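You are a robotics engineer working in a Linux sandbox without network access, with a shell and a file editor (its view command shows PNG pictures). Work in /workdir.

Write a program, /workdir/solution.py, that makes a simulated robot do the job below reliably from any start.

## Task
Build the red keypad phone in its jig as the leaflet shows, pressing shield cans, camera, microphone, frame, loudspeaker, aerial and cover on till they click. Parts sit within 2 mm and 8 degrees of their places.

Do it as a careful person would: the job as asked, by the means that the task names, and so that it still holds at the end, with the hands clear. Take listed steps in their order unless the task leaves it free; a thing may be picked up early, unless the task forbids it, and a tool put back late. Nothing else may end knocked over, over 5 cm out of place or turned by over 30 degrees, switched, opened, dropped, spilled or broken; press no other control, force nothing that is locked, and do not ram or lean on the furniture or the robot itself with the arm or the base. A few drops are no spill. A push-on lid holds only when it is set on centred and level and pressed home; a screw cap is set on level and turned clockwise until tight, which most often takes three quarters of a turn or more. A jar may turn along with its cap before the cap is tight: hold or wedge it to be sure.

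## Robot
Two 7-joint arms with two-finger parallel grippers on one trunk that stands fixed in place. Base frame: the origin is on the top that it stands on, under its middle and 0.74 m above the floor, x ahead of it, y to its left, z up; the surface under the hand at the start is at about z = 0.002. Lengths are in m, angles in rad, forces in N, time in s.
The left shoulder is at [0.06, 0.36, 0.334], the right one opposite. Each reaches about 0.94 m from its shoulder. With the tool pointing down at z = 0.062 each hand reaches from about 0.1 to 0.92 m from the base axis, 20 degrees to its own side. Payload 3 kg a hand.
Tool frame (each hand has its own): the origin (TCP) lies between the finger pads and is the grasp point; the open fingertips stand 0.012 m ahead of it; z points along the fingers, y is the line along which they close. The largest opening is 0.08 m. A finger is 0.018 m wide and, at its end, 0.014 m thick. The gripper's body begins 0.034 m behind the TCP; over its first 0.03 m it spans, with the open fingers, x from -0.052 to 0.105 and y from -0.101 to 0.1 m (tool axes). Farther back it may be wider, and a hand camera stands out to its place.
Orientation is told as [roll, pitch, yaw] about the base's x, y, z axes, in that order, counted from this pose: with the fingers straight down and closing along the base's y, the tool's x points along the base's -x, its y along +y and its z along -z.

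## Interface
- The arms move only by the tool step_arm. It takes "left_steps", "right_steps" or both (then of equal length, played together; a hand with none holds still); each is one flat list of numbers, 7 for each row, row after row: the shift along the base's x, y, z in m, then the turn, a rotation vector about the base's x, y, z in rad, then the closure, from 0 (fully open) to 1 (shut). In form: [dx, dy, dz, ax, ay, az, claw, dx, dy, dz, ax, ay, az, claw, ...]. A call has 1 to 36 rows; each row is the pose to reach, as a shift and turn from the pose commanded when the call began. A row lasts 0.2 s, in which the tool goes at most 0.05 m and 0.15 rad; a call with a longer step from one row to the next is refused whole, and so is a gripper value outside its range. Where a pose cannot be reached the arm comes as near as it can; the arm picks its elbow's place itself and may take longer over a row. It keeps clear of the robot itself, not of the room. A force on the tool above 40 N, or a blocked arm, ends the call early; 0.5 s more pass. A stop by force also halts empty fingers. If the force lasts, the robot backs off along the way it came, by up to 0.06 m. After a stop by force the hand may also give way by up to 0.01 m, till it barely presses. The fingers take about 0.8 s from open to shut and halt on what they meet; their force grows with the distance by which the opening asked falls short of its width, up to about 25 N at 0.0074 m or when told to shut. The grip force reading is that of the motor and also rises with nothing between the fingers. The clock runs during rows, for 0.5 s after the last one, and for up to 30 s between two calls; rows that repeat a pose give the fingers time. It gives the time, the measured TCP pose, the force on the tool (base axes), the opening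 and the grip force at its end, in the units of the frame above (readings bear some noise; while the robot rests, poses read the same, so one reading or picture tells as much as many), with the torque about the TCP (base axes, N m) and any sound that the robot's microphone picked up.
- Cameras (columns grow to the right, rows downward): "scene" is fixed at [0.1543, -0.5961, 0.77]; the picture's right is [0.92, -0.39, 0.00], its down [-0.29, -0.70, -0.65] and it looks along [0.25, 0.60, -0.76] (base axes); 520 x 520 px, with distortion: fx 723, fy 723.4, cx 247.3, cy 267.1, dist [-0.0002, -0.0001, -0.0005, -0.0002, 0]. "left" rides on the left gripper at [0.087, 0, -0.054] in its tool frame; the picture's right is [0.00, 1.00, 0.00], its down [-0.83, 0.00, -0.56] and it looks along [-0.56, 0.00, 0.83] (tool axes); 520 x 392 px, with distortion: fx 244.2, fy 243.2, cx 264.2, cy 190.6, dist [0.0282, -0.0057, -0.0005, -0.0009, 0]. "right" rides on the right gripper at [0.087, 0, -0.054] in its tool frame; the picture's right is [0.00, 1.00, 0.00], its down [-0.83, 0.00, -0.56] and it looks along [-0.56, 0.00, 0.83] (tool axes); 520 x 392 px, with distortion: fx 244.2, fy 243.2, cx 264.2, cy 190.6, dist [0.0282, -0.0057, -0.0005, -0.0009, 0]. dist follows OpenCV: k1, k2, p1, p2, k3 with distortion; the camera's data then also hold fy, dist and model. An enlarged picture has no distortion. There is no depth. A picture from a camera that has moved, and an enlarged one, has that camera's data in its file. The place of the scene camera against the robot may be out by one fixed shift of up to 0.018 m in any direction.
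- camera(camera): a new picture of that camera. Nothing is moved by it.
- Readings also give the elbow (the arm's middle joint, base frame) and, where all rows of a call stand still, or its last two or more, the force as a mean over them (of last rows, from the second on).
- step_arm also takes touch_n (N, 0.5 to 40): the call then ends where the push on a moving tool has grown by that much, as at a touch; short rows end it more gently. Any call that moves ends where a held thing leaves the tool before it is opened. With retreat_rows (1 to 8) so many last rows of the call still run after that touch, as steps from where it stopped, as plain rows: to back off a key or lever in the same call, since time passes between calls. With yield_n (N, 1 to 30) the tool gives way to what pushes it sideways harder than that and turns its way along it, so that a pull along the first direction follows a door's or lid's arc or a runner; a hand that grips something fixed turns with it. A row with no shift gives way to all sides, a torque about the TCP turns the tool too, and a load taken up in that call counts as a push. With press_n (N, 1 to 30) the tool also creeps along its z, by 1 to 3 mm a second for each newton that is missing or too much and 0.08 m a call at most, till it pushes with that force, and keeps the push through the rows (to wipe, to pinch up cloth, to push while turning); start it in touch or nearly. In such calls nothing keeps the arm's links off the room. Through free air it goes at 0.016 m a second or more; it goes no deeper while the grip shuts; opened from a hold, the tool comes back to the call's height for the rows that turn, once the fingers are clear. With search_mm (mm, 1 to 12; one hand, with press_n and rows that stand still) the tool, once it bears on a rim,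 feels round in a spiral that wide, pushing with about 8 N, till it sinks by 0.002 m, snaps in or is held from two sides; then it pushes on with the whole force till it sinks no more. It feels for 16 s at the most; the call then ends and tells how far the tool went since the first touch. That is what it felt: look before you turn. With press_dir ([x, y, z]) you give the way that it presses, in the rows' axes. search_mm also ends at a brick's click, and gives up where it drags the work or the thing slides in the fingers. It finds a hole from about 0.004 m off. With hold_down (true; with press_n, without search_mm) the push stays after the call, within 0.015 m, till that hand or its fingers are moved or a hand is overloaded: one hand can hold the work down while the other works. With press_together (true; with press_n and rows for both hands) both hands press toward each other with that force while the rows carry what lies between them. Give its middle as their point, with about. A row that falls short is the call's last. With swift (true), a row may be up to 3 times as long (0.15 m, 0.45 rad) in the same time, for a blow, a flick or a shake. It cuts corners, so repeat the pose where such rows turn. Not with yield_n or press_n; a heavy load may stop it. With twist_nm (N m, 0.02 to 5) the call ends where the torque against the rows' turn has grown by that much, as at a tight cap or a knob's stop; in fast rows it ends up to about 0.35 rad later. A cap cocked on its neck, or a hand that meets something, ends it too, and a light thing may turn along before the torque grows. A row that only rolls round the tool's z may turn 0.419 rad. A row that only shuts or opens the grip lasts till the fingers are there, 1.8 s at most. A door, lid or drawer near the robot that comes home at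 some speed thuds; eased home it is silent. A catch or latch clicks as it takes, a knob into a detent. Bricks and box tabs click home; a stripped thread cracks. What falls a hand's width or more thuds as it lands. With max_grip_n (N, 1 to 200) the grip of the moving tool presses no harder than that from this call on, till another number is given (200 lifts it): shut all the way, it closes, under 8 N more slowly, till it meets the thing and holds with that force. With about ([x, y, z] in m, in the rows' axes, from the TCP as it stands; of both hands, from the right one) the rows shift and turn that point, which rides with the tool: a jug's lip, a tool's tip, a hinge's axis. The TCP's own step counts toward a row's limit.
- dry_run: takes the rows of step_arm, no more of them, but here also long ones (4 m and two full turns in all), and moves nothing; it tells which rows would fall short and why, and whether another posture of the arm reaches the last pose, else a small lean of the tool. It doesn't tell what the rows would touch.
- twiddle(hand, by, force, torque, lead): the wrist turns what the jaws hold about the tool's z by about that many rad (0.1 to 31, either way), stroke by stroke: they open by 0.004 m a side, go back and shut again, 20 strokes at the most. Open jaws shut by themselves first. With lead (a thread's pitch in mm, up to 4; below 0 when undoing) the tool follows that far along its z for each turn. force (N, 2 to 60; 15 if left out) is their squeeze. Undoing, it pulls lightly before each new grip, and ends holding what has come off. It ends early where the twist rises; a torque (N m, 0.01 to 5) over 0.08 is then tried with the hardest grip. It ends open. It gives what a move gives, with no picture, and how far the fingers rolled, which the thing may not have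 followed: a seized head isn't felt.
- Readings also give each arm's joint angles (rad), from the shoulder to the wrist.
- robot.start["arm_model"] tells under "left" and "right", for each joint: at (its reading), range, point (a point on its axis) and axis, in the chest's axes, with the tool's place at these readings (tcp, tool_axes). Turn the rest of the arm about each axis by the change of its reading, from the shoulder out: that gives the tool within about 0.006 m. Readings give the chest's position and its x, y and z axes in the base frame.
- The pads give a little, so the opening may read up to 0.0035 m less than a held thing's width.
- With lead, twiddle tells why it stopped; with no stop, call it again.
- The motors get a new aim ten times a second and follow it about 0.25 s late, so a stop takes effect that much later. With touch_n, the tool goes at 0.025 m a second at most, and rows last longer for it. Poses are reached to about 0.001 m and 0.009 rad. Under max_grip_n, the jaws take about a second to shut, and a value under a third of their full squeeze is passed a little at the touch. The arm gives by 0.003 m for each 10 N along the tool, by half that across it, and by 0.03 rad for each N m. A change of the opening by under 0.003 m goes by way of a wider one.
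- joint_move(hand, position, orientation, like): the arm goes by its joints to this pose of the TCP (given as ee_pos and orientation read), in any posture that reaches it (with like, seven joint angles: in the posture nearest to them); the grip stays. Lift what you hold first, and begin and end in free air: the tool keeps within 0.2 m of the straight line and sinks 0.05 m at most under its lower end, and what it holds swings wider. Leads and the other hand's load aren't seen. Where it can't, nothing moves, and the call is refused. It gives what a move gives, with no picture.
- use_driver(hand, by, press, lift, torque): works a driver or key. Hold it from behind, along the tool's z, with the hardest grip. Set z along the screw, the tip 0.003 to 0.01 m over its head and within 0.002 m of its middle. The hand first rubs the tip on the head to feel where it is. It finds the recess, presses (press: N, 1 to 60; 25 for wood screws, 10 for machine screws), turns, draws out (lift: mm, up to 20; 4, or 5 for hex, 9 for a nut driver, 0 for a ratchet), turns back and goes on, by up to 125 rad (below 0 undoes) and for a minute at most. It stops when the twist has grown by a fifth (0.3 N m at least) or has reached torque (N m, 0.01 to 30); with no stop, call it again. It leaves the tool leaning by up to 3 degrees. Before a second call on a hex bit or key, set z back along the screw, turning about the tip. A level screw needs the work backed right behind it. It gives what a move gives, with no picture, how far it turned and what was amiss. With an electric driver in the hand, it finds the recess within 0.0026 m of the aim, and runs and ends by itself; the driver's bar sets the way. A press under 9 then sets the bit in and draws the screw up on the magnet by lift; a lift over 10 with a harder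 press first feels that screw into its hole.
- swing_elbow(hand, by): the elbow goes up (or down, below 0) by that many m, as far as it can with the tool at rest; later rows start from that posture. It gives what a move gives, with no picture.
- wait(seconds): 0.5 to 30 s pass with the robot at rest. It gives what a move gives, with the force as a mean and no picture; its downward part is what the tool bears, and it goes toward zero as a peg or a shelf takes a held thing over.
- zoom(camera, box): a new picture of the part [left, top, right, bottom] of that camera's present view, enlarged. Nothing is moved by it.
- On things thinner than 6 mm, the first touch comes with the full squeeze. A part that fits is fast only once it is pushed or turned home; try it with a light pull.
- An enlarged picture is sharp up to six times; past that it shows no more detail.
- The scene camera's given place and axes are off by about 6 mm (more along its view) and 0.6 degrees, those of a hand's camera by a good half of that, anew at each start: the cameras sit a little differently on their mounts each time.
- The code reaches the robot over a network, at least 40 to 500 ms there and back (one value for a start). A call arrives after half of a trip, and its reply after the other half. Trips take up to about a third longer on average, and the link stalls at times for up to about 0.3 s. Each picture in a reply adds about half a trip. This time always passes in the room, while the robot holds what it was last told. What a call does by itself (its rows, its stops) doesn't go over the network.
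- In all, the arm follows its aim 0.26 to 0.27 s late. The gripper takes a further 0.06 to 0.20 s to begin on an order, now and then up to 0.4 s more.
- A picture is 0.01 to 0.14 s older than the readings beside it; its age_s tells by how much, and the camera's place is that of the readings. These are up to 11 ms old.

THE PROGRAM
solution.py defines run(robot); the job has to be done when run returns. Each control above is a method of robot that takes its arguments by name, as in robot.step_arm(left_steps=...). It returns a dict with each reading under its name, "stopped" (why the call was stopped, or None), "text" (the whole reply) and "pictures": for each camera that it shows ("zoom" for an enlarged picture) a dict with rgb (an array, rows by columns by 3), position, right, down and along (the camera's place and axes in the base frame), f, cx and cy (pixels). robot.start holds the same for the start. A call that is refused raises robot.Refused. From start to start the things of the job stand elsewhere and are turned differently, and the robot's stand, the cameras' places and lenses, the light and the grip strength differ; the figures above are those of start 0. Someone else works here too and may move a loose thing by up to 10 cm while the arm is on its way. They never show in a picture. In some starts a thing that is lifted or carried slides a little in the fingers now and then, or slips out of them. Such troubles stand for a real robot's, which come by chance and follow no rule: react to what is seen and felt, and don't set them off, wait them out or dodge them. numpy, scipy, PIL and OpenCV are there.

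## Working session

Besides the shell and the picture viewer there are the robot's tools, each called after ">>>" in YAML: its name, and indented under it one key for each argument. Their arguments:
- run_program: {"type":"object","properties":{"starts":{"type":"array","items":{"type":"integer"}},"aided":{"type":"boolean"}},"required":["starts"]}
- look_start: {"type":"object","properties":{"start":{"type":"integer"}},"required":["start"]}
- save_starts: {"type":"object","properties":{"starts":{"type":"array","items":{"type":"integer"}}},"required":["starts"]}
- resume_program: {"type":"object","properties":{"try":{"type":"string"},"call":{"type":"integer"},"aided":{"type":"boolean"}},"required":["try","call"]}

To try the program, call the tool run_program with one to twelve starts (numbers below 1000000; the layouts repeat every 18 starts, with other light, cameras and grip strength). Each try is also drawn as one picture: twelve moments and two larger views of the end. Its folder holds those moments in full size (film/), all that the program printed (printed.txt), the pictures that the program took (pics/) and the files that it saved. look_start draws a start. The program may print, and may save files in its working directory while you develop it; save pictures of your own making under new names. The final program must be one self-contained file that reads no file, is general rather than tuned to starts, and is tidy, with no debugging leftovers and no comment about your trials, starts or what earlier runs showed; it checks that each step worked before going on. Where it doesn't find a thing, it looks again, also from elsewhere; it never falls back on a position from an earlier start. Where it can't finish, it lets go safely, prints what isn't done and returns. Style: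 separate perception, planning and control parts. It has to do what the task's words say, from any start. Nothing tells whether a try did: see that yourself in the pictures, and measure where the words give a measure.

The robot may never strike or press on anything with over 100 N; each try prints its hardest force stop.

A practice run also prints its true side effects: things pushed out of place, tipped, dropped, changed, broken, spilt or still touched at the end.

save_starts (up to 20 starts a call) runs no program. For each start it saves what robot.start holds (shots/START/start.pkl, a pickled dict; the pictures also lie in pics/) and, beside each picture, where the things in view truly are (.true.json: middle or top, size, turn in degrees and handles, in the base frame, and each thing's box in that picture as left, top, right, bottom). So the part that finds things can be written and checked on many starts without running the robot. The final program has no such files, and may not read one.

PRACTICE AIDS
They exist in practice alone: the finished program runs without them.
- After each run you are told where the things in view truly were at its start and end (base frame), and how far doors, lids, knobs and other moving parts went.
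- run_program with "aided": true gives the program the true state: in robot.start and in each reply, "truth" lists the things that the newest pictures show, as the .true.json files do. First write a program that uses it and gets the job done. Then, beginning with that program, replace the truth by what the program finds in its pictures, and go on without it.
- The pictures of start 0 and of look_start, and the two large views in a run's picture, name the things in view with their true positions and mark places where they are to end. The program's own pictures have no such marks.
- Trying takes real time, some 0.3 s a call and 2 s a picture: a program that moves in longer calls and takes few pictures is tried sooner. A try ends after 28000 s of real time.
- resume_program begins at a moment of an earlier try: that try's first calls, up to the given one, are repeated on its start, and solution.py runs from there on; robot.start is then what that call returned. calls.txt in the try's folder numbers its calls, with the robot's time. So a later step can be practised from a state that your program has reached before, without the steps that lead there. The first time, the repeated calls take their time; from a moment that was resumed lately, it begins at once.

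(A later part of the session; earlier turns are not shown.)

```bash
cd /workdir && cat src/c_see.py src/d_find.py
```

```text
# ======================================================================================
# Perception: hand cameras
# ======================================================================================

PICTURE = np.array([520, 392])
NOMINAL_FOCAL = 244.0
NOMINAL_MOUNT = np.array([[0, -0.8271, -0.5621, 86.5], [1, 0, 0, 0], [0, -0.5621, 0.8271, -53.7], [0, 0, 0, 1]])
MAT_BLUE = np.array([46, 107, 130])


def is_blue(rgb):
    red, green, blue = np.moveaxis(np.asarray(rgb, np.float32), -1, 0)
    return (blue > 1.8 * red) & (green > 1.7 * red) & (blue > green) & (blue > 30)


def is_green(rgb):
    red, green, blue = np.moveaxis(np.asarray(rgb, np.float32), -1, 0)
    return (green > 1.35 * red) & (green > 1.08 * blue) & (green > 30)


class Eye:
    """A hand camera: how it sits on its tool, and how its reported place differs from the tool's readings."""

    def __init__(self):
        self.mount = NOMINAL_MOUNT.copy()
        self.focal_gain = 1.0
        self.colour_gain = np.ones(3)
        self.differences, self.blues = [], np.zeros((0, 3))

    def balance(self, rgb):
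        """Sets the colour gains by the blue mat, where the picture shows some of it."""
        pixels = rgb[::6, ::6]
        self.blues = np.vstack([self.blues, pixels[is_blue(pixels)]])
        if len(self.blues) > 200:
            self.colour_gain = MAT_BLUE / np.median(self.blues, axis=0)

    def tool_pose(self, picture, reading):
        """The tool's pose from the camera's reported place, which is steadier than the reading."""
        camera = np.eye(4)
        axes = np.array([picture["right"], picture["down"], picture["along"]]).T
        camera[:3, :3], camera[:3, 3] = Rotation.from_matrix(axes).as_matrix(), 1000 * np.array(picture["position"])
        expected = reading @ NOMINAL_MOUNT
        self.differences.append(np.r_[camera[:3, 3] - expected[:3, 3], rotvec(camera @ inverse(expected))])
        bias = np.mean(self.differences, axis=0)
        camera[:3, :3] = pose(turn=-bias[3:])[:3, :3] @ camera[:3, :3]
        return shifted(camera, -bias[:3]) @ inverse(NOMINAL_MOUNT)


class View:
    """One enlarged picture, with the pose of the tool and the opening of the fingers at the time."""

    def __init__(self, picture, eye, tool, opening):
        self.image = log_colour(picture["rgb"] * eye.colour_gain)
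        self.focal, self.centre = picture["f"], np.array([picture["cx"], picture["cy"]])
        self.eye, self.tool, self.opening = eye, tool, opening

    @property
    def camera(self):
        return self.tool @ self.eye.mount

    def project(self, points):
        local = apply(inverse(self.camera), points)
        return local[..., :2] / np.maximum(local[..., 2:], 1.0) * self.focal * self.eye.focal_gain + self.centre

    def pixel_size(self, point):
        return np.linalg.norm(point - self.camera[:3, 3]) / self.focal

    def sees(self, points, margin=3):
        """Whether the points lie in the picture, and not behind a finger."""
        pixels = self.project(points)
        inside = np.all((pixels > margin) & (pixels < PICTURE - 1 - margin), axis=-1)
        start = self.eye.mount[:3, 3]
        rays = apply(inverse(self.tool), points) - start
        half = self.opening / 2
        for side, (width, thickness, z0, z1) in itertools.product((-1, 1), [(9.5, 15, -12, 12.3), (14, 32, -45, -8)]):
            corners = np.array([[-width, side * (half + 0.6), z0], [width, side * (half + thickness), z1]])
            crossings = (corners.reshape(2, *[1] * (rays.ndim - 1), 3) - start) / (rays + 1e-9)
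            enter, leave = crossings.min(0).max(-1), crossings.max(0).min(-1)
            inside &= (enter > leave) | (enter > 0.995)
        return inside

    def sample(self, pixels, blur=0.0):
        image = cv2.GaussianBlur(self.image, (0, 0), blur) if blur > 0.6 else self.image
        return cv2.remap(image, pixels.astype(np.float32), None, cv2.INTER_LINEAR, borderMode=cv2.BORDER_REPLICATE)

    def shows(self, test, points):
        """Whether the points, in rows and columns, are in view and their colour passes the test."""
        return self.sees(points) & test(np.exp(self.sample(self.project(points), 0.8)) - 20)


# ======================================================================================
# Perception: fitting a model's edges to pictures
# ======================================================================================

LEVEL = np.array([50, 50, 1e-3, 1e-5, 1e-5, 1.0])  # how far a fit may go: shift along and turn about x, y, z
UPRIGHT = np.array([50, 50, 50, 1e-5, 1e-5, 1.0])
FREE = np.array([50, 50, 50, 1.0, 1.0, 1.0])


class Trace:
    """The strength of the picture's edges along short lines across a model's visible edges."""

    HALF = 14
    FAINT = 0.025

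    def __init__(self, model, T, view, reach, cover=()):
        eye = view.camera[:3, 3]
        points = apply(T, model.points)
        seen = view.sees(points) & ~model.hides(model.points, apply(inverse(T), eye))
        for other, place in cover:
            seen &= ~other.hides(apply(inverse(place), points), apply(inverse(place), eye))
        self.view, self.index, points = view, np.flatnonzero(seen), points[seen]
        self.pixels = view.project(points)
        outward = model.normals[seen] @ T[:3, :3].T
        along = unit(view.project(points + 0.1 * np.cross(T[:3, 2], outward)) - self.pixels)
        self.across = along[:, ::-1] * [1, -1]
        self.across *= np.sign(np.sum(self.across * (view.project(points + 0.1 * outward) - self.pixels), 1))[:, None]
        self.pixel_size = view.pixel_size(T[:3, 3])
        self.step = max(0.7, reach / self.pixel_size / (self.HALF - 3))
        self.offsets = np.arange(-self.HALF, self.HALF + 1) * self.step
        local = apply(inverse(view.camera), points)
        slope = np.c_[self.across * view.focal, -np.sum(self.across * (self.pixels - view.centre), 1)] / local[:, 2:]
        slope = slope @ view.camera[:3, :3].T
        self.jacobian = np.c_[slope, np.cross(points - T[:3, 3], slope)]
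        self.strength = np.zeros((len(points), len(self.offsets)))
        if len(points):
            lines = self.pixels[:, None] + self.across[:, None] * self.offsets[:, None]
            sideways = np.array([-1.5, 0, 1.5])[:, None, None, None] * self.step * along[:, None]
            taps = view.sample((lines + sideways).reshape(-1, len(self.offsets), 2), 0.5 * self.step)
            gradient = gaussian_filter1d(taps.reshape(3, *lines.shape[:2], 3).mean(0), 1.0, axis=1, order=1)
            contrast = model.contrasts[seen][:, None]
            signed = np.maximum(-np.sum(gradient * contrast, -1), 0)
            self.strength = np.where(contrast.any(-1), signed, np.linalg.norm(gradient, axis=-1))

    def peaks(self):
        """Per line, 0 to 1 at each local peak of the edge strength, and 0 elsewhere."""
        s = self.strength
        peak = (s >= np.roll(s, 1, 1)) & (s > np.roll(s, -1, 1))
        peak[:, [0, -1]] = False
        return peak * s**2 / (s**2 + self.FAINT**2) * np.sqrt(s / (s.max(1, keepdims=True, initial=0) + 1e-9))

    def nearest(self, window):
        """Per line, the offset in pixels and the weight of the best edge within about the window."""
        spread = max(window / self.pixel_size, 1.5)
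        merit = self.peaks() * np.exp(-0.5 * (self.offsets / spread) ** 2)
        rows, best = np.arange(len(merit)), np.clip(merit.argmax(1), 1, 2 * self.HALF - 1)
        before, here, after = (self.strength[rows, best + k] for k in (-1, 0, 1))
        between_steps = np.clip((before - after) / (2 * (before - 2 * here + after) - 1e-9), -0.5, 0.5)
        return self.offsets[best] + between_steps * self.step, merit[rows, best]


def moved(T, change):
    """T shifted and turned about its own origin, in base axes."""
    out = pose(turn=change[3:]) @ T
    out[:3, 3] = T[:3, 3] + change[:3]
    return out


def sweep(model, T, views, reach, cover=()):
    """The best pose on a grid of shifts and turns within the thing's own plane."""
    steps = np.linspace(-reach, reach, 11)
    turns = steps * min(1 / model.radius, 0.2 / reach) if model.symmetry else [0.0]
    grid = np.array(list(itertools.product(steps, steps, turns)))
    changes = np.c_[grid[:, :2] @ T[:3, :2].T, grid[:, 2:] * T[:3, 2]]
    score = -1e-3 * np.linalg.norm(grid, axis=1)
    for view in views:
        trace = Trace(model, T, view, 1.3 * reach, cover)
        merit = gaussian_filter1d(trace.peaks(), 1.2, axis=1, mode="constant")
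        cells = np.round(changes @ trace.jacobian.T / trace.step).astype(int) + trace.HALF
        score += merit[np.arange(len(merit)), np.clip(cells, 0, 2 * trace.HALF)].sum(1)
    return moved(T, changes[score.argmax()])


@dataclass
class Fit:
    pose: np.ndarray
    support: float  # share of the visible edges that the pictures show
    likeness: float  # share of the visible faces that have their colour
    visible: float  # share of the edges in view

    @property
    def score(self):
        return self.support * self.likeness


def fit(model, T, views, reach=3.0, freedom=LEVEL, cover=(), axes=np.eye(4)):
    """Refines a pose that is out by up to about reach. The freedom is given along the axes."""
    start, spin = T, np.kron(np.eye(2), axes[:3, :3])
    stiffness = spin @ np.diag((freedom * [1, 1, 1, 1, 1, 1 if model.symmetry else 1e-3]) ** -2) @ spin.T
    while reach > 0.7:
        T = sweep(model, T, views, reach, cover)
        reach /= 3
    for window in (0.7, 0.5, 0.35, 0.25):
        rows, targets, weights = [], [], []
        for view in views:
            trace = Trace(model, T, view, 2.5 * window, cover)
            offsets, merit = trace.nearest(window)
            noise = max(0.25, 0.8 * trace.pixel_size) / trace.pixel_size
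            rows.append(trace.jacobian / noise), targets.append(offsets / noise), weights.append(merit)
        rows, targets, weights = np.vstack(rows), np.concatenate(targets), np.concatenate(weights)
        gone = np.r_[T[:3, 3] - start[:3, 3], rotvec(T @ inverse(start))]
        change = np.zeros(6)
        for _ in range(4):
            w = weights / (1 + (targets - rows @ change) ** 2) / 4
            change = np.linalg.solve(rows.T * w @ rows + stiffness, rows.T * w @ targets - stiffness @ gone)
        T = moved(T, change)
    visible = len(weights) / len(model.points) / len(views)
    return Fit(T, float(weights.mean()) if len(weights) else 0.0, likeness(model, T, views, cover), visible)


def colour_match(seen, expected):
    """0 to 1: how alike two log colours are. Brightness counts for little."""
    difference = seen - expected
    brightness = difference.mean(-1)
    tint = difference - brightness[..., None]
    return 1 / (1 + (np.sum(tint**2, -1) / 0.25**2 + brightness**2 / 0.6**2) ** 2 / 4)


def likeness(model, T, views, cover=()):
    matches = []
    points = apply(T, model.face_points)
    for view in views:
        eye = view.camera[:3, 3]
        seen = view.sees(points) & ~model.hides(model.face_points, apply(inverse(T), eye))
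        for other, place in cover:
            seen &= ~other.hides(apply(inverse(place), points), apply(inverse(place), eye))
        if seen.any():
            colours = view.sample(view.project(points[seen])[None], 1.0)[0]
            matches.append(colour_match(colours, model.colours[model.face_owners[seen]]))
    return float(np.concatenate(matches).mean()) if matches else 0.0


def along_sight(T, view, rise):
    """T moved along the line of sight until it is higher by the rise."""
    ray = T[:3, 3] - view.camera[:3, 3]
    return shifted(T, ray * rise / ray[2])


def resolve(model, T, views, cover=(), heights=(0, -4, 4, -8, 8, -12, 12)):
    """The pose from several pictures, given one that suits the first but may be at a wrong height or slope."""
    starts = [along_sight(T, views[0], h) for h in heights if -3 < T[2, 3] + h < 32]
    fits = []
    for start in starts or [T]:
        fits.append(fit(model, fit(model, start, views, 2.0, UPRIGHT, cover).pose, views, 0.7, FREE, cover))
        if fits[-1].support > 0.75:
            break
    return max(fits, key=lambda f: f.score)


def calibrate(model, T, views):
    """Sets the mount and the focal length of the camera by pictures of a thing whose height is known."""
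    eye, height = views[0].eye, T[2, 3]

    def place(unknowns):
        eye.mount, eye.focal_gain = NOMINAL_MOUNT @ pose(unknowns[:3], unknowns[3:6]), 1 + unknowns[6]
        return flat(*unknowns[7:9], height, unknowns[9])

    def misses(unknowns):
        there = place(unknowns)
        out = [w * np.sum(across * (view.project(apply(there, points)) - pixels), 1)
               for view, points, pixels, across, w in edges]
        return np.concatenate([*out, unknowns[:7] / [8, 8, 8, 0.02, 0.02, 0.02, 0.004]])

    unknowns = np.r_[np.zeros(7), T[:2, 3], yaw_of(T)]
    for reach, rises in ((8.0, (0, -2.5, 2.5, -5, 5, -7.5, 7.5)), (2.0, (0, -1.5, 1.5)), (0.7, (0,))):
        edges, T = [], place(unknowns)
        for view in views:
            alone = max((fit(model, along_sight(T, view, rise), [view], reach, UPRIGHT) for rise in rises),
                        key=lambda f: f.support)
            trace = Trace(model, alone.pose, view, 0.7)
            offsets, merit = trace.nearest(0.3)
            pixels = trace.pixels + trace.across * offsets[:, None]
            weight = merit * trace.pixel_size / 0.25 * (alone.support > 0.55)
            edges.append((view, model.points[trace.index], pixels, trace.across, weight))
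        unknowns = least_squares(misses, unknowns, loss="soft_l1", x_scale="jac").x
    return fit(model, place(unknowns), views, 0.7)
# ======================================================================================
# Perception: searching for a model anywhere in the pictures from one camera place
# ======================================================================================


class Sheet:
    """The pictures from one camera place, laid out on a level plane. Rows run along y, columns along x."""

    PLANE = 10.0
    DIRECTIONS = 8

    def __init__(self, views, middle, half_size, cell):
        self.views, self.cell, self.eye = views, cell, views[0].camera[:3, 3]
        self.corner = np.array(middle[:2]) - half_size
        size = np.ceil(2 * np.broadcast_to(half_size, 2) / cell / 8).astype(int) * 8
        self.image, self.valid = np.zeros((*size[::-1], 3), np.float32), np.zeros(size[::-1], bool)
        corners = np.float32([(0, 0), (size[0], 0), size, (0, size[1])]) / 4 + np.float32(size) * 3 / 8
        coarse = self.ground(np.moveaxis(np.mgrid[3.5:size[1]:8, 3.5:size[0]:8][::-1], 0, -1))
        for view in views:
            seen = np.kron(view.sees(coarse, margin=6), np.ones((8, 8), bool))
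            warp = cv2.getPerspectiveTransform(corners, np.float32(view.project(self.ground(corners))))
            self.image[seen] = cv2.warpPerspective(view.image, warp, tuple(map(int, size)), borderMode=cv2.BORDER_REPLICATE,
                                                   flags=cv2.INTER_LINEAR | cv2.WARP_INVERSE_MAP)[seen]
            self.valid |= seen
        self.levels = {}

    def ground(self, cells):
        xy = self.corner + cells * self.cell
        return np.concatenate([xy, np.full((*xy.shape[:-1], 1), self.PLANE)], axis=-1)

    def level(self, shrink):
        """The sheet at a coarser scale, and per direction how clear an edge lies at or next to each cell."""
        if shrink not in self.levels:
            image = cv2.resize(self.image, None, fx=1 / shrink, fy=1 / shrink, interpolation=cv2.INTER_AREA)
            valid = cv2.erode(np.uint8(self.valid[::shrink, ::shrink]), np.ones((3, 3)))
            gx, gy = (cv2.Sobel(image, cv2.CV_32F, k, 1 - k, scale=1 / 8) for k in (1, 0))
            xx, xy, yy = ((a * b).sum(-1) for a, b in ((gx, gx), (gx, gy), (gy, gy)))
            edges = []
            for angle in np.arange(self.DIRECTIONS) * 2 * np.pi / self.DIRECTIONS:
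                along = (xx - yy) * np.float32(np.cos(angle)) + 2 * xy * np.float32(np.sin(angle))
                edge = np.maximum(along / (xx + yy + 0.045**2), 0) * valid
                edges.append(np.uint8(40 * edge + 60 * cv2.dilate(edge, np.ones((3, 3)))))
            self.levels[shrink] = image, valid, edges
        return self.levels[shrink]

    def maps(self, model, cells_per_radius):
        """The scale that suits the model, and at that scale the maps of edges and of the model's colours."""
        shrink = int(np.clip(2 ** np.round(np.log2(model.radius / cells_per_radius / self.cell)), 1, 8))
        image, valid, edges = self.level(shrink)
        return shrink, edges, [np.uint8(100 * colour_match(image, shade) * valid) for shade in model.template[3]]

    def direction(self, normals):
        angles = np.arctan2(normals[..., 1], normals[..., 0])
        return np.round(angles / np.pi * self.DIRECTIONS).astype(int) % self.DIRECTIONS

    def search(self, model, rest, count):
        """The likeliest level poses of a thing whose underside is at about the height rest, with their scores."""
        shrink, edges, faces = self.maps(model, 22)
        rows, columns = edges[0].shape
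        top = rest + model.patches[0].z
        scale = (self.eye[2] - self.PLANE) / (self.eye[2] - top) / self.cell / shrink
        pad = int(model.radius * scale) + 2
        edges, faces = ([np.pad(m, pad).astype(np.uint16) for m in maps] for maps in (edges, faces))
        points, normals, spots, _, shade_of = model.template

        def total(maps, which, offsets):
            sums = np.zeros((rows, columns), np.uint16)
            for k, (x, y) in zip(which, np.round(offsets[:, :2] * scale).astype(int) + pad):
                sums += maps[k][y:y + rows, x:x + columns]
            return sums.astype(np.float32) / (100 * len(which))

        period = 2 * np.pi / model.symmetry if model.symmetry else 1e-3
        best, yaws = np.zeros((2, rows, columns), np.float32)
        for yaw in np.linspace(0, period, int(period * model.radius * scale / 2.2) + 1, endpoint=False):
            turn = flat(0, 0, 0, yaw)
            score = total(edges, self.direction(apply(turn, normals)), apply(turn, points))
            score *= total(faces, shade_of, apply(turn, spots))
            yaws[score > best] = yaw
            np.maximum(best, score, out=best)
        found = []
        for _ in range(count):
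            row, column = np.unravel_index(best.argmax(), best.shape)
            ray = self.ground(np.array([column, row]) * shrink + (shrink - 1) / 2) - self.eye
            middle = self.eye + ray * (top - self.eye[2]) / ray[2]
            found.append((float(best[row, column]), flat(*middle[:2], rest, yaws[row, column])))
            cv2.circle(best, (int(column), int(row)), int(0.6 * model.radius * scale) + 1, 0, -1)
        return found

    def rate(self, model, maps, turns, places):
        """Scores for many poses, given as rotation matrices (n, 3, 3) and positions (n, 3)."""
        shrink, edges, faces = maps
        points, normals, spots, _, shade_of = model.template

        def cells(local):
            rays = local @ turns.transpose(0, 2, 1) + (places - self.eye)[:, None]
            xy = self.eye[:2] + rays[..., :2] * (self.PLANE - self.eye[2]) / rays[..., 2:]
            return ((xy - self.corner) / self.cell + 0.5) / shrink

        def mean(layers, which, at):
            at = np.clip(at.astype(int), 0, np.array(layers[0].shape[::-1]) - 1)
            return np.array(layers)[which, at[..., 1], at[..., 0]].mean(1) / 100

        at = cells(points)
        along = cells(points + np.cross(UP, normals)) - at
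        return mean(edges, self.direction(along[..., ::-1] * [1, -1]), at) * mean(faces, shade_of, cells(spots))


def close_sheet(view, model, T, spare):
    """A sheet of one picture, round a thing at T."""
    eye = view.camera[:3, 3]
    stretch = (eye[2] - Sheet.PLANE) / (eye[2] - T[2, 3] - model.size[2])
    return Sheet([view], eye + stretch * (T[:3, 3] - eye), stretch * (model.radius + spare), model.radius / 44)


def hunt(model, T, views, cover=()):
    """The pose of a thing that may lie aslant near T, by trying many poses and narrowing down on the best."""
    random = np.random.default_rng(0)
    sheets = [close_sheet(view, model, T, 25) for view in views]
    ray = T[:3, 3] - sheets[0].eye
    spread = np.array([1.0, 1.0, 6.0, 0.35, 0.35, 0.15])
    guesses = random.normal(0, spread, (6000, 6)) + [0, 0, 3, 0, 0, 0]
    for detail, rounds in ((11, (0.4, 0.3, 0.2)), (22, (0.15, 0.1, 0.06))):
        maps = [sheet.maps(model, detail) for sheet in sheets]
        for share in rounds:
            turns = Rotation.from_rotvec(guesses[:, 3:]).as_matrix() @ T[:3, :3]
            places = T[:3, 3] + guesses[:, :3] + guesses[:, 2:3] * [*ray[:2] / ray[2], 0]
            places += model.size[2] * (T[:3, 2] - turns[:, :, 2])
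            score = np.prod([sheet.rate(model, m, turns, places) for sheet, m in zip(sheets, maps)], axis=0)
            best = np.argsort(-score)[:150]
            guesses = np.vstack([guesses[best], np.repeat(guesses[best], 12, 0) + random.normal(0, share * spread, (1800, 6))])
    fits = []
    for i in best[::25]:
        start = pose(places[i])
        start[:3, :3] = turns[i]
        fits.append(fit(model, fit(model, start, views, 1.0, FREE, cover).pose, views, 0.7, FREE, cover))
    return max(fits, key=lambda f: f.score)


def measure(model, T, views, cover=()):
    """The pose of a thing near T from two pictures, the steeper one first."""
    result = resolve(model, T, views, cover)
    if model.symmetry == 1 and model.radius < 20:
        turned = fit(model, result.pose @ flat(0, 0, 0, np.pi), views, 0.7, FREE, cover)
        result = max(result, turned, key=lambda f: f.support)
    if result.support < 0.65 and model.radius < 20:
        result = max(result, resolve(model, T @ flat(0, 0, 0, np.pi / 2), views, cover), key=lambda f: f.score)
    if result.support < 0.65:
        result = max(result, hunt(model, T, views, cover), key=lambda f: f.score)
    return result


def laid_flat(model, T, views, levels, cover=()):
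    """A pose that is level but for noise, fitted as level, and on one of the levels if it is near that."""
    if tilt_of(T) > max(0.025, 0.7 / model.radius):
        return T
    T = fit(model, levelled(T), views, 0.7, UPRIGHT, cover).pose
    rise = min(np.array(levels) - T[2, 3], key=abs)
    return fit(model, along_sight(T, views[-1], rise), views[-1:], 0.7, LEVEL, cover).pose if abs(rise) < 1 else T


def align(model, T, looks, cover):
    """Fits a thing of known height in the last picture of two looks, and shifts the looks till they agree on it."""
    fits = [fit(model, T, views[-1:], 1.5, LEVEL, cover) for views in looks]
    if any(result.support < 0.5 or result.visible < 0.08 for result in fits):
        return T
    agreed = between(fits[0].pose, fits[1].pose, 0.65)
    for result, views in zip(fits, looks):
        for view in views:
            view.tool = agreed @ inverse(result.pose) @ view.tool
    return agreed


def measure_held(model, view, held):
    """Fits a part in the fingers, in the tool's frame. As they close it may ride up, but hardly across."""
    freedom = np.array([0.2, 1, 3, 0.1, 0.1, 0.3]) if model.radius < 25 else np.array([3, 3, 3, 0.05, 0.05, 0.1])
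    fits = []
    for rise, reach in ((0, 1.5), (-1.5, 1.5), (1.5, 1.5), (0, 4)):
        fits.append(fit(model, view.tool @ pose((0, 0, rise)) @ held, [view], reach, freedom, axes=view.tool))
        if fits[-1].support > 0.7:
            break
    best = max(fits, key=lambda f: f.support)
    return replace(best, pose=inverse(view.tool) @ best.pose)
```

```bash
cd /workdir && cat src/d_survey.py src/f_task.py
```

```text
# ======================================================================================
# Perception: the bench
# ======================================================================================

TALLEST, LEAFLET_SLOPE = 275.0, 1.38


def sightings(model, sheets, rest, enough=0.6):
    """The places where the pictures may show the thing, as (score, pose), the likeliest first."""
    found = []
    for sheet in list(sheets):
        for match, T in sheet.search(model, rest, 3):
            views = [view for view in sheet.views if view.sees(model.rim(T)).mean() > 0.1]
            if views and match > 0.25:
                result = fit(model, T, views, 1.5 + model.radius / 20)
                found.append((match * result.score, result.pose))
        if any(score > enough for score, _ in found):
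            sheets.insert(0, sheets.pop(sheets.index(sheet)))
            break
    return sorted(found, key=lambda sighting: -sighting[0])


def apart(A, B):
    return np.linalg.norm(A[:2, 3] - B[:2, 3])


def is_low(rgb):
    """Nothing tall on the bench is blue or green."""
    return is_green(rgb) | ((rgb[..., 2] > 1.6 * rgb[..., 0]) & (rgb[..., 2] > 60))


def covers(model, T, points, margin=0.0):
    """Whether the points lie over or under the thing's outline, grown by the margin."""
    local = apply(inverse(levelled(T)), np.concatenate([points[..., :2], 0 * points[..., :1]], axis=-1))
    return np.all(np.abs(local[..., :2]) < model.size[:2] / 2 + margin, axis=-1)


class Ground:
    """Where the mats lie, where they are bare, and what stands tall on them."""

    CELL = 2.5
    CORNER = np.array([0.0, -1000.0])
    SHAPE = (400, 800)

    def __init__(self, views):
        self.views = views
        xy = np.moveaxis(np.indices(self.SHAPE), 0, -1) * self.CELL + self.CORNER
        self.points = np.dstack([xy, np.full(self.SHAPE, MAT_TOP)])
        self.blue, self.green = (self._large_areas(test) for test in (is_blue, is_green))
        self.blue_mat, self.green_mat = self._hull(self.blue), self._hull(self.green)

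    def _large_areas(self, test):
        seen = np.any([view.shows(test, self.points) for view in self.views], axis=0)
        labels, _ = label(binary_opening(seen, iterations=2))
        return (labels > 0) & (np.bincount(labels.ravel())[labels] * self.CELL**2 > 9000)

    def _hull(self, cells):
        hull = np.zeros(self.SHAPE, np.uint8)
        if cells.any():
            cv2.fillConvexPoly(hull, cv2.convexHull(np.int32(np.argwhere(cells)[:, ::-1])), 1)
        return hull > 0

    def cell_of(self, points):
        cells = np.round((points[..., :2] - self.CORNER) / self.CELL).astype(int)
        return tuple(np.moveaxis(np.clip(cells, 0, np.array(self.SHAPE) - 1), -1, 0))

    def height_at(self, points):
        cells = self.cell_of(points)
        return MAT_TOP * (self.blue_mat[cells] | self.green_mat[cells])

    def tall_things(self, flat_things, where):
        """Heights at the points of all that hides the mats and is not known to be flat."""
        blue_zone, green_zone = (np.maximum.accumulate(mat, axis=0) for mat in (self.blue_mat, self.green_mat))
        green_zone = np.maximum.accumulate(green_zone[:, ::-1], axis=1)[:, ::-1]
        hidden = (blue_zone | green_zone) & ~self.blue & ~self.green
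        for model, T in flat_things:
            hidden &= ~covers(model, T, self.points, 6)
        hidden = binary_opening(hidden, iterations=4)
        ahead = np.cumsum(hidden, axis=0)
        depth = (ahead - np.maximum.accumulate(ahead * ~hidden, axis=0)) * self.CELL
        limit = np.where(blue_zone, np.minimum(LEAFLET_SLOPE * depth, TALLEST), TALLEST * hidden)
        heights = limit[self.cell_of(where)]
        for z in np.arange(TALLEST, 20, -15):
            points = np.dstack([where, np.full(heights.shape, z)])
            past = [view.shows(is_low, points) for view in self.views]
            heights[np.any(past, axis=0) & (heights > z)] = z
        return heights


class Bench:
    """What is known of the things on the bench."""

    def __init__(self):
        self.jig, self.trays, self.parts = phone_kit()
        self.ground = None
        self.stands = []  # the pedestals that the parts have left

    def loose(self):
        return [part for part in self.parts if not part.fitted]

    def things(self, but=()):
        known = [thing for thing in [self.jig, *self.trays, *self.parts] if thing.pose is not None]
        return [(thing.model, thing.pose) for thing in known if thing not in but] + self.stands

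    def neighbours(self, part, T):
        """The other parts that may hide some of this one at T."""
        return [(other.model, other.pose) for other in self.parts if other is not part and other.pose is not None
                and apart(other.pose, T) < other.model.radius + part.model.radius + 8]

    def find_jig(self, sheets):
        leads = sightings(self.jig.model, sheets, MAT_TOP)
        if leads and leads[0][0] > 0.4:
            self.jig.pose = self.jig.model.turned_to(leads[0][1], -np.pi / 2)
        return self.jig.pose is not None

    def find_part(self, part, sheets, least):
        """Takes the best sighting that is at least this good. Of poses that look alike, it keeps the part's own."""
        leads = [T for score, T in sightings(part.model, sheets, part.rest) if score > least]
        if leads:
            yaw = -np.pi / 2 if part.pose is None else yaw_of(part.pose)
            part.leads = [T for i, T in enumerate(leads) if all(apart(T, before) > 12 for before in leads[:i])][:4]
            part.leads = [part.model.turned_to(T, yaw) for T in part.leads]
            part.pose = part.leads.pop(0)
        return bool(leads)

    def find_trays(self, sheets):
        for tray in self.trays:
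            own = [part.pose[:3, 3] for part in self.loose() if part.tray is tray and part.pose is not None]
            leads = [(score * covers(tray.model, T, np.reshape(own, (-1, 3)), -8).sum(), T)
                     for score, T in sightings(tray.model, sheets, MAT_TOP, enough=1.0)]
            score, T = max(leads, key=lambda lead: lead[0], default=(0, None))
            if score > 0.2 * max(len(own), 1):
                tray.pose = tray.model.turned_to(T, -np.pi / 2)

    def take_stock(self, sheets):
        for part in self.parts:
            self.find_part(part, sheets, 0.25)
        self.find_trays(sheets)
        for part in self.parts:
            if part.pose is not None and part.tray and part.tray.pose is not None:
                part.pose = part.model.turned_to(part.pose, yaw_of(part.tray.pose))

    def blocker(self, part):
        """A loose part that lies on this one or on the jig."""
        for other in self.loose():
            if other is not part and other.pose is not None and other.model.radius < 40:
                rim = other.model.rim(other.pose)
                on_part = other.model.radius < part.model.radius and covers(part.model, part.pose, rim, 3).any()
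                if on_part or covers(self.jig.model, self.jig.pose, rim, -1).any():
                    return other
        return None

    def measure_hosts(self, part, looks):
        """Fits the parts that carry others anew, as they shift a little under each press."""
        if part.model.radius > 60:
            align(self.jig.model, self.jig.pose, looks, self.neighbours(self.jig, self.jig.pose) + [(part.model, part.place)])
            return
        part.host.pose = align(part.host.model, part.host.pose, looks, self.neighbours(part.host, part.host.pose))
        log("   host", part.host.name, desc(inverse(self.jig.pose) @ part.host.pose))
        for other in self.parts:
            if other.fitted and other.model.radius < 60:
                other.pose = other.place
            elif other.fitted and other is not part.host and any(guest.host is other for guest in self.loose()):
                result = fit(other.model, other.pose, [views[-1] for views in looks], 1.0, LEVEL, self.neighbours(other, other.pose))
                log("   host", other.name, desc(inverse(self.jig.pose) @ result.pose), "sup %.2f vis %.2f" % (result.support, result.visible))
                if result.support > 0.5 and result.visible > 0.08:
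                    other.pose = between(other.pose, result.pose, 0.6)

    def drop(self, part):
        """Takes a part that was lost in the air to lie on what is under it."""
        T = levelled(part.pose)
        part.pose = at_height(T, np.median(self.heights_under(part, T)))

    def heights_under(self, part, T):
        return depths_in(self.things(but=[part]), self.ground, part.model.rim(T) * [1, 1, 0])


def misfit(part):
    """How far the part's outline lies from its place: sideways, and upward."""
    T = part.model.turned_to(part.pose, yaw_of(part.place))
    off = part.model.rim(T) - part.model.rim(part.place)
    return np.linalg.norm(off.mean(0)[:2]) + part.model.radius * abs(wrap(yaw_of(T) - yaw_of(part.place))) / 2, off[:, 2].max()


def lies_in_place(part):
    """Whether the part is in its pocket, or, if it has yet to click, in the pocket's mouth."""
    sideways, up = misfit(part)
    return sideways < 1.7 and up < CLICK_RISE + 1.4 if part.press else sideways < 1.2 and up < 1.2


# ======================================================================================
# Planning: grasps
# ======================================================================================

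FULL_OPENING = 80.2
SPARE = 5.0  # by which the open fingers are wider than the part


def tip_line(x):
    """How far ahead of the TCP the rounded fingertip reaches, across its width."""
    return TIP - np.interp(np.abs(x), [5.8, 7.3, 8.8], [0, 1, 2.5])


def finger_points(narrow, wide):
    """The undersides of both fingertips, over a range of openings, in the tool's frame."""
    x = np.linspace(-8.8, 8.8, 19)
    y = np.arange(narrow / 2, wide / 2 + 14.2, 0.7)
    x, y = (grid.ravel() for grid in np.meshgrid(x, np.r_[-y, y]))
    return np.c_[x, y, tip_line(x)]


def depths_in(things, ground, points):
    """How deep the points lie under the top of the things or the ground; negative where they are clear."""
    depths = ground.height_at(points) - points[:, 2]
    for model, T in things:
        if np.linalg.norm(T[:2, 3] - points[0, :2]) < model.radius + 130:
            local = apply(inverse(T), points)
            depths = np.maximum(depths, model.height_at(local) - local[:, 2])
    return depths


def depth_in(things, ground, points):
    return depths_in(things, ground, points).max()


def backed(T, distance):
    return shifted(T, -distance * T[:3, 2])


def hover(T, height=TRAVEL_HEIGHT):
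    return at_height(backed(T, 10), max(height, T[2, 3] + 8))


def carrying_height(things, points, tools):
    """The height of the TCP at which the points, in the frame of each of the tool poses, pass over all things."""
    top = max(T[2, 3] + model.size[2] + model.radius * np.sin(tilt_of(T)) for model, T in things)
    return max(top, 18) + 5 - min((points @ T[2, :3]).min() for T in tools)


def turned_about(point, turn):
    return pose(point) @ pose(turn=turn) @ pose(-np.array(point))


@dataclass
class Grasp:
    grip: Grip
    width: float
    opening: float
    turn: float  # by which a symmetric part is taken round
    hold: np.ndarray  # the tool's pose on the turned part, once that is in the fingers
    skew: np.ndarray  # from there to the tool's pose while the fingers close
    cost: float
    hand: object = None

    @property
    def squeeze(self):
        """By how much the opening asked for falls short of the width; the fingers are never told to shut."""
        return min(self.grip.squeeze, self.width - 4.3)

    def tool_at(self, T):
        return T @ flat(0, 0, 0, self.turn) @ self.hold @ self.skew


def tool_on(grip, shift, tip, flip):
    """The tool's pose square on a part, with the fingertips at the height tip."""
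    if grip.axis == ACROSS:
        return tool_down(0, shift, tip + TIP, flip + np.pi / 2)
    return tool_down(shift, 0, tip + TIP, flip)


def fitting_grasps(part):
    """The ways to hold a part for fitting it. Skewed ones keep the hand's body off a thing beside the part."""
    symmetry = part.model.symmetry or 8
    for (rank, grip), step, flip in itertools.product(enumerate(part.grips), range(symmetry), (0, np.pi)):
        width, turn = part.model.size[grip.axis], 2 * np.pi * step / symmetry
        for shift in grip.shifts:
            hold = tool_on(grip, shift, grip.tip, flip)
            dislike = (abs(shift) - abs(grip.shifts[0])) / 10 + 3 * rank + 5 * bool(step and part.tray)
            yield Grasp(grip, width, width + SPARE, turn, hold, np.eye(4), dislike)
            yield Grasp(grip, width, width + SPARE / 2, turn, hold, np.eye(4), dislike + 3)
            for side, roll in itertools.product((-1, 1), (0, 0.05, 0.1)) if part.model.radius > 60 else ():
                skew = turned_about((0, 0, TIP), (side * roll, 0, 0)) @ pose((0, side * (37.5 - width / 2), 0))
                yield Grasp(grip, width, FULL_OPENING, turn, hold, skew, dislike + 2 + 20 * roll)


def leaning_grasps(part):
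    """Further ways, for a part that lies aslant or out of easy reach. They only serve to lay it on the mat."""
    for grip, flip in itertools.product(part.grips, (0, np.pi)):
        width, length = part.model.size[[grip.axis, 1 - grip.axis]]
        x, y, z = -(part.pose @ tool_on(grip, 0, 0, flip))[2, :3]
        roll, pitch = -np.arcsin(y), np.arctan2(x, z)  # these would set the tool upright
        leans = np.r_[np.radians([0, -15, 15, -30, 30, -45, 45]), [pitch, pitch / 2] if abs(pitch) > 0.04 else []]
        shifts = (0, -length / 4, length / 4) if tilt_of(part.pose) > 0.04 else (0,)
        for shift, lean, share in itertools.product(shifts, leans, (0, 0.5, 1) if abs(roll) > 0.04 else (0,)):
            corner = np.array([-np.clip(22 * lean, -5.5, 5.5), 0, TIP])
            hold = tool_on(grip, shift, -3 - TIP, flip) @ pose(turn=(0, lean, 0)) @ pose(-corner)
            dislike = 1 + 4 * abs(lean - pitch) + 12 * abs(share * roll) + abs(shift) / 5
            yield Grasp(grip, width, width + SPARE + 1, 0.0, hold, turned_about((0, 0, TIP), (share * roll, 0, 0)), dislike)


def pad_contact(model, axis, tool):
    """The area of the pad that meets less of the part; the tool's pose is in the part's frame."""
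    length, height = model.size[1 - axis], model.patches[0].z
    sides = np.mgrid[-1:1:2j, -length / 2 + 0.25:length / 2:0.5, 0.1:height:0.2].reshape(3, 2, -1).T
    sides[..., 0] *= model.size[axis] / 2
    x, _, z = apply(inverse(tool), sides[..., [axis, 1 - axis, 2]]).T
    return 0.1 * np.sum((np.abs(x) < 8.8) & (z < tip_line(x)) & (z > -5.3), axis=1).min()


def make_room(part, grasp, T, things, ground):
    """Raises the grasp until the fingers clear all round the part at T. Tells how much of a full hold is left."""
    tool = grasp.tool_at(T)
    depth = depth_in(things, ground, apply(tool, finger_points(grasp.width, grasp.opening + 1)))
    lift = max(0, depth + (0.2 if part.model.patches[0].z > 2 else -0.3))
    grasp.hold = raised(grasp.hold, lift / T[2, 2])
    full = min(part.model.size[1 - grasp.grip.axis], 14) * min(part.model.patches[0].z, 2.2)
    share = min(1, pad_contact(part.model, grasp.grip.axis, grasp.hold @ grasp.skew) / full)
    grasp.cost += 0.3 * lift + 10 * (1 - share)
    grasp.cost += sum(4 for failed in part.failed_grasps if np.abs(failed - tool)[:3, :3].max() < 0.2)
    return share


def release_pose(part, grasp, held, T, things, ground):
    """Where the tool lets go of a part that is to lie at T; held is the part's pose in the tool's frame."""
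    exact = T @ inverse(held)
    turn = rotvec(exact @ inverse(levelled_tool(exact)))
    limit = 0.35 if part.model.radius > 20 or tilt_of(grasp.hold @ FINGERS_DOWN) > 0.1 else 0.0
    tool = pose(turn=turn * min(1, limit / (np.linalg.norm(turn) + 1e-9))) @ levelled_tool(exact)
    tool = shifted(tool, T[:3, 3] - (tool @ held)[:3, 3])
    outline = part.model.patches[0].outline
    sag = T[2, 3] - apply(tool @ held, np.c_[outline, 0 * outline[:, 0]])[:, 2].min()
    depth = depth_in(things, ground, apply(tool, finger_points(grasp.width, grasp.width + SPARE)))
    return raised(tool, max(depth, sag - 0.5) + 0.5)


def best_grasp(part, start, goal, hands, things, ground, leaning=False):
    """The cheapest grasp that takes the part from start to goal; None if there is none. The goal may be None."""
    best, bound = None, 30.0
    grasps = [*fitting_grasps(part), *(leaning_grasps(part) if leaning else ())]
    grasps = [grasp for grasp in grasps if make_room(part, grasp, start, things, ground) > (0.2 if leaning else 0.65)]
    for grasp in sorted(grasps, key=lambda grasp: grasp.cost):
        if grasp.cost >= bound:
            break
        stops = [grasp.tool_at(start)]
        if goal is not None:
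            stops.append(release_pose(part, grasp, inverse(grasp.hold), goal, things, ground))
            grasp.cost += 0.6 * ((stops[1] @ inverse(grasp.hold))[2, 3] - goal[2, 3])
        for hand in hands:
            cost = grasp.cost + hand.reluctance
            for tool in stops:
                cost += hand.planner.effort([hover(tool), tool]) if cost < bound else 0
            if cost < bound:
                best, bound = replace(grasp, hand=hand, cost=cost), cost
    return best


def roomier_place(part, things, ground):
    """The nearest pose to which a hemmed-in part can be slid so that the fingers get round it; None if there is none."""
    things = [(model, T) for model, T in things if apart(T, part.pose) < model.radius + part.model.radius + 50]
    foot = part.model.rim(flat(0, 0, 0.8))
    steps = np.mgrid[-24:25:1.5, -24:25:1.5, -1.6:1.61:0.1].reshape(3, -1).T
    steps = steps[np.argsort(np.linalg.norm(steps * [1, 1, 10], axis=1))]
    for spare in (SPARE + 6, SPARE + 1.5):
        fingers = [apply(tool_on(grip, 0, max(grip.tip, 0.8), 0), finger_points(width, width + spare)[::2])
                   for grip in part.grips for width in [part.model.size[grip.axis]]]
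        for x, y, turn in steps:
            T = levelled(part.pose) @ flat(x, y, 0, turn)
            if (all(depth_in(things, ground, apply(between(levelled(part.pose), T, share), foot)) < 0 for share in (1, 0.5))
                    and any(depth_in(things, ground, apply(T, points)) < 0 for points in fingers)):
                return T
    return None


def fingertip_on(hands, spot, axis):
    """A hand and its pose for setting the shut fingers on a spot, side by side along the axis."""
    yaw = np.pi / 2 if axis == ACROSS else 0
    return cheapest([(hand.reluctance + abs(wrap(yaw_of(spot) + yaw + flip - hand.yaw)) / 3, hand,
                      spot @ tool_down(0, 0, TIP + 1.2, yaw + flip)) for hand in hands for flip in (0, np.pi)])


def free_places(part, near, things, ground, room):
    """Poses on the bare blue mat with room for the part and the fingers, the nearest first."""
    bare = ground.blue_mat & (room.distance(ground.points) > 15)
    for model, T in things:
        bare &= ~covers(model, T, ground.points, 3)
    half = part.model.size[:2] / 2 + np.where(part.model.size[:2] < 80, 22, 4)
    patch = np.mgrid[-1:1:13j, -1:1:13j, 0:1].reshape(3, -1).T * [*half, 0]
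    spots = ground.points[::6, ::6][bare[::6, ::6]]
    for spot in spots[np.argsort(np.linalg.norm(spots - near[:3, 3], axis=1))]:
        for turn in (0, np.pi / 2, -np.pi / 2, np.pi):
            T = flat(*spot, yaw_of(near) + turn)
            if bare[ground.cell_of(apply(T, patch))].all():
                yield T


# ======================================================================================
# Planning: where to look from, and where to wait
# ======================================================================================

STATION_HEIGHT = 340.0
STATIONS = [(130, -30), (130, 250), (-70, 250), (-70, -310), (130, -310), (-70, -30)]  # from the jig's middle


def camera_at(position, yaw, pitch=0.0):
    T = flat(0, 0, 0, yaw) @ pose(turn=(0, pitch, 0)) @ FINGERS_DOWN
    return shifted(T, position - apply(T, NOMINAL_MOUNT[:3, 3]))


def cheapest(options):
    """Of (cost, hand, tool pose) options, the hand and pose that are best once the arm's effort is added."""
    best, bound = None, np.inf
    for cost, hand, T in sorted(options, key=lambda option: option[0]):
        if cost < bound:
            cost += hand.planner.effort([T])
            if cost < bound:
                best, bound = (hand, T), cost
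    return best


def station(hands, x, y):
    """A hand and its pose for a wide look down on the spot."""
    options = []
    for hand, dx, yaw in itertools.product(hands, (0, 30, -40), (0, -0.45, 0.45)):
        T = camera_at(np.array([x + dx, y, STATION_HEIGHT]), yaw, 0.42)
        far = np.linalg.norm(T[:2, 3] - hand.planner.kinematics.shoulder[:2])
        options.append((abs(dx) / 30 + 2 * abs(yaw) + min(hand.reluctance, 1) + far / 300, hand, T))
    return cheapest(options)


def vantage(hand, point, yaw, height, slant, unlike=None):
    """A pose from which the camera sees the point from about this height and angle to the vertical.

    The line of sight differs from that of the view named unlike.
    """
    options = []
    for turn, lower, tip, pitch, aside in itertools.product(
            (0, -0.5, 0.5, -1, 1, -1.6, 1.6, -2.3, 2.3, np.pi), (0, 0.2, -0.3), (0, -0.2, 0.25), (0, 0.3, 0.55, -0.2),
            (0, -0.55, 0.55) if slant < 0.4 else (0,)):
        sight = apply(flat(0, 0, 0, yaw + turn), (-np.tan(slant + tip), aside, 1))
        T = camera_at(point + height * (1 - lower) * sight, yaw + turn, pitch)
        if (T[2, 3] > TRAVEL_HEIGHT - 1 and 0.1 < slant + tip + pitch < 1.05
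                and (unlike is None or unit(sight) @ unit(unlike.camera[:3, 3] - point) < 0.93)):
            options.append((2 * abs(turn) + 8 * (abs(lower) + abs(tip) + abs(pitch) + abs(aside)), hand, T))
    best = cheapest(options)


def calibration_poses(hand, jig):
    """Near and far looks at the jig from many sides."""
    towards = jig.pose[:3, 3] - hand.planner.kinematics.shoulder
    poses = []
    for i, turn in enumerate(np.linspace(-2.5, 2.5, 11)):
        yaw = np.arctan2(towards[1], towards[0]) + turn
        for height, slant in [(205, 0.17), (115, 0.65)][::1 if i % 2 else -1] + [(150, 0.85)]:
            back = np.array([np.cos(yaw), np.sin(yaw), 0]) * np.tan(slant)
            T = camera_at(jig.pose[:3, 3] + height * (UP - back), yaw)
            if hand.planner.effort([T]) < 7.5:
                poses.append(T)
                break
    return poses


def parking(hand, work):
    """A pose and a posture to wait in, which leave the other arm room over the place of work."""
    planner, options = hand.planner, []
    x, y, _ = planner.kinematics.shoulder
    column = np.array([[(*work, z, 60) for z in (100, 200, 300)]])
    for angle, height in itertools.product(np.radians([60, 45, 30, 15, 0, -15]), (430, 600)):
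        T = tool_down(x + 320 * np.cos(angle), y + np.sign(y) * 320 * np.sin(angle), height, np.sign(y) * angle)
        q, cost = planner.postures(T)
        if len(q):
            crowding = np.maximum(120 - gaps(planner.body(q[cost.argmin()])[0][:, None], column), 0).sum()
            options.append((cost.min() - 2 * angle + height / 500 + crowding / 30, T, q[cost.argmin()]))
    return min(options, key=lambda option: option[0])[1:]
```

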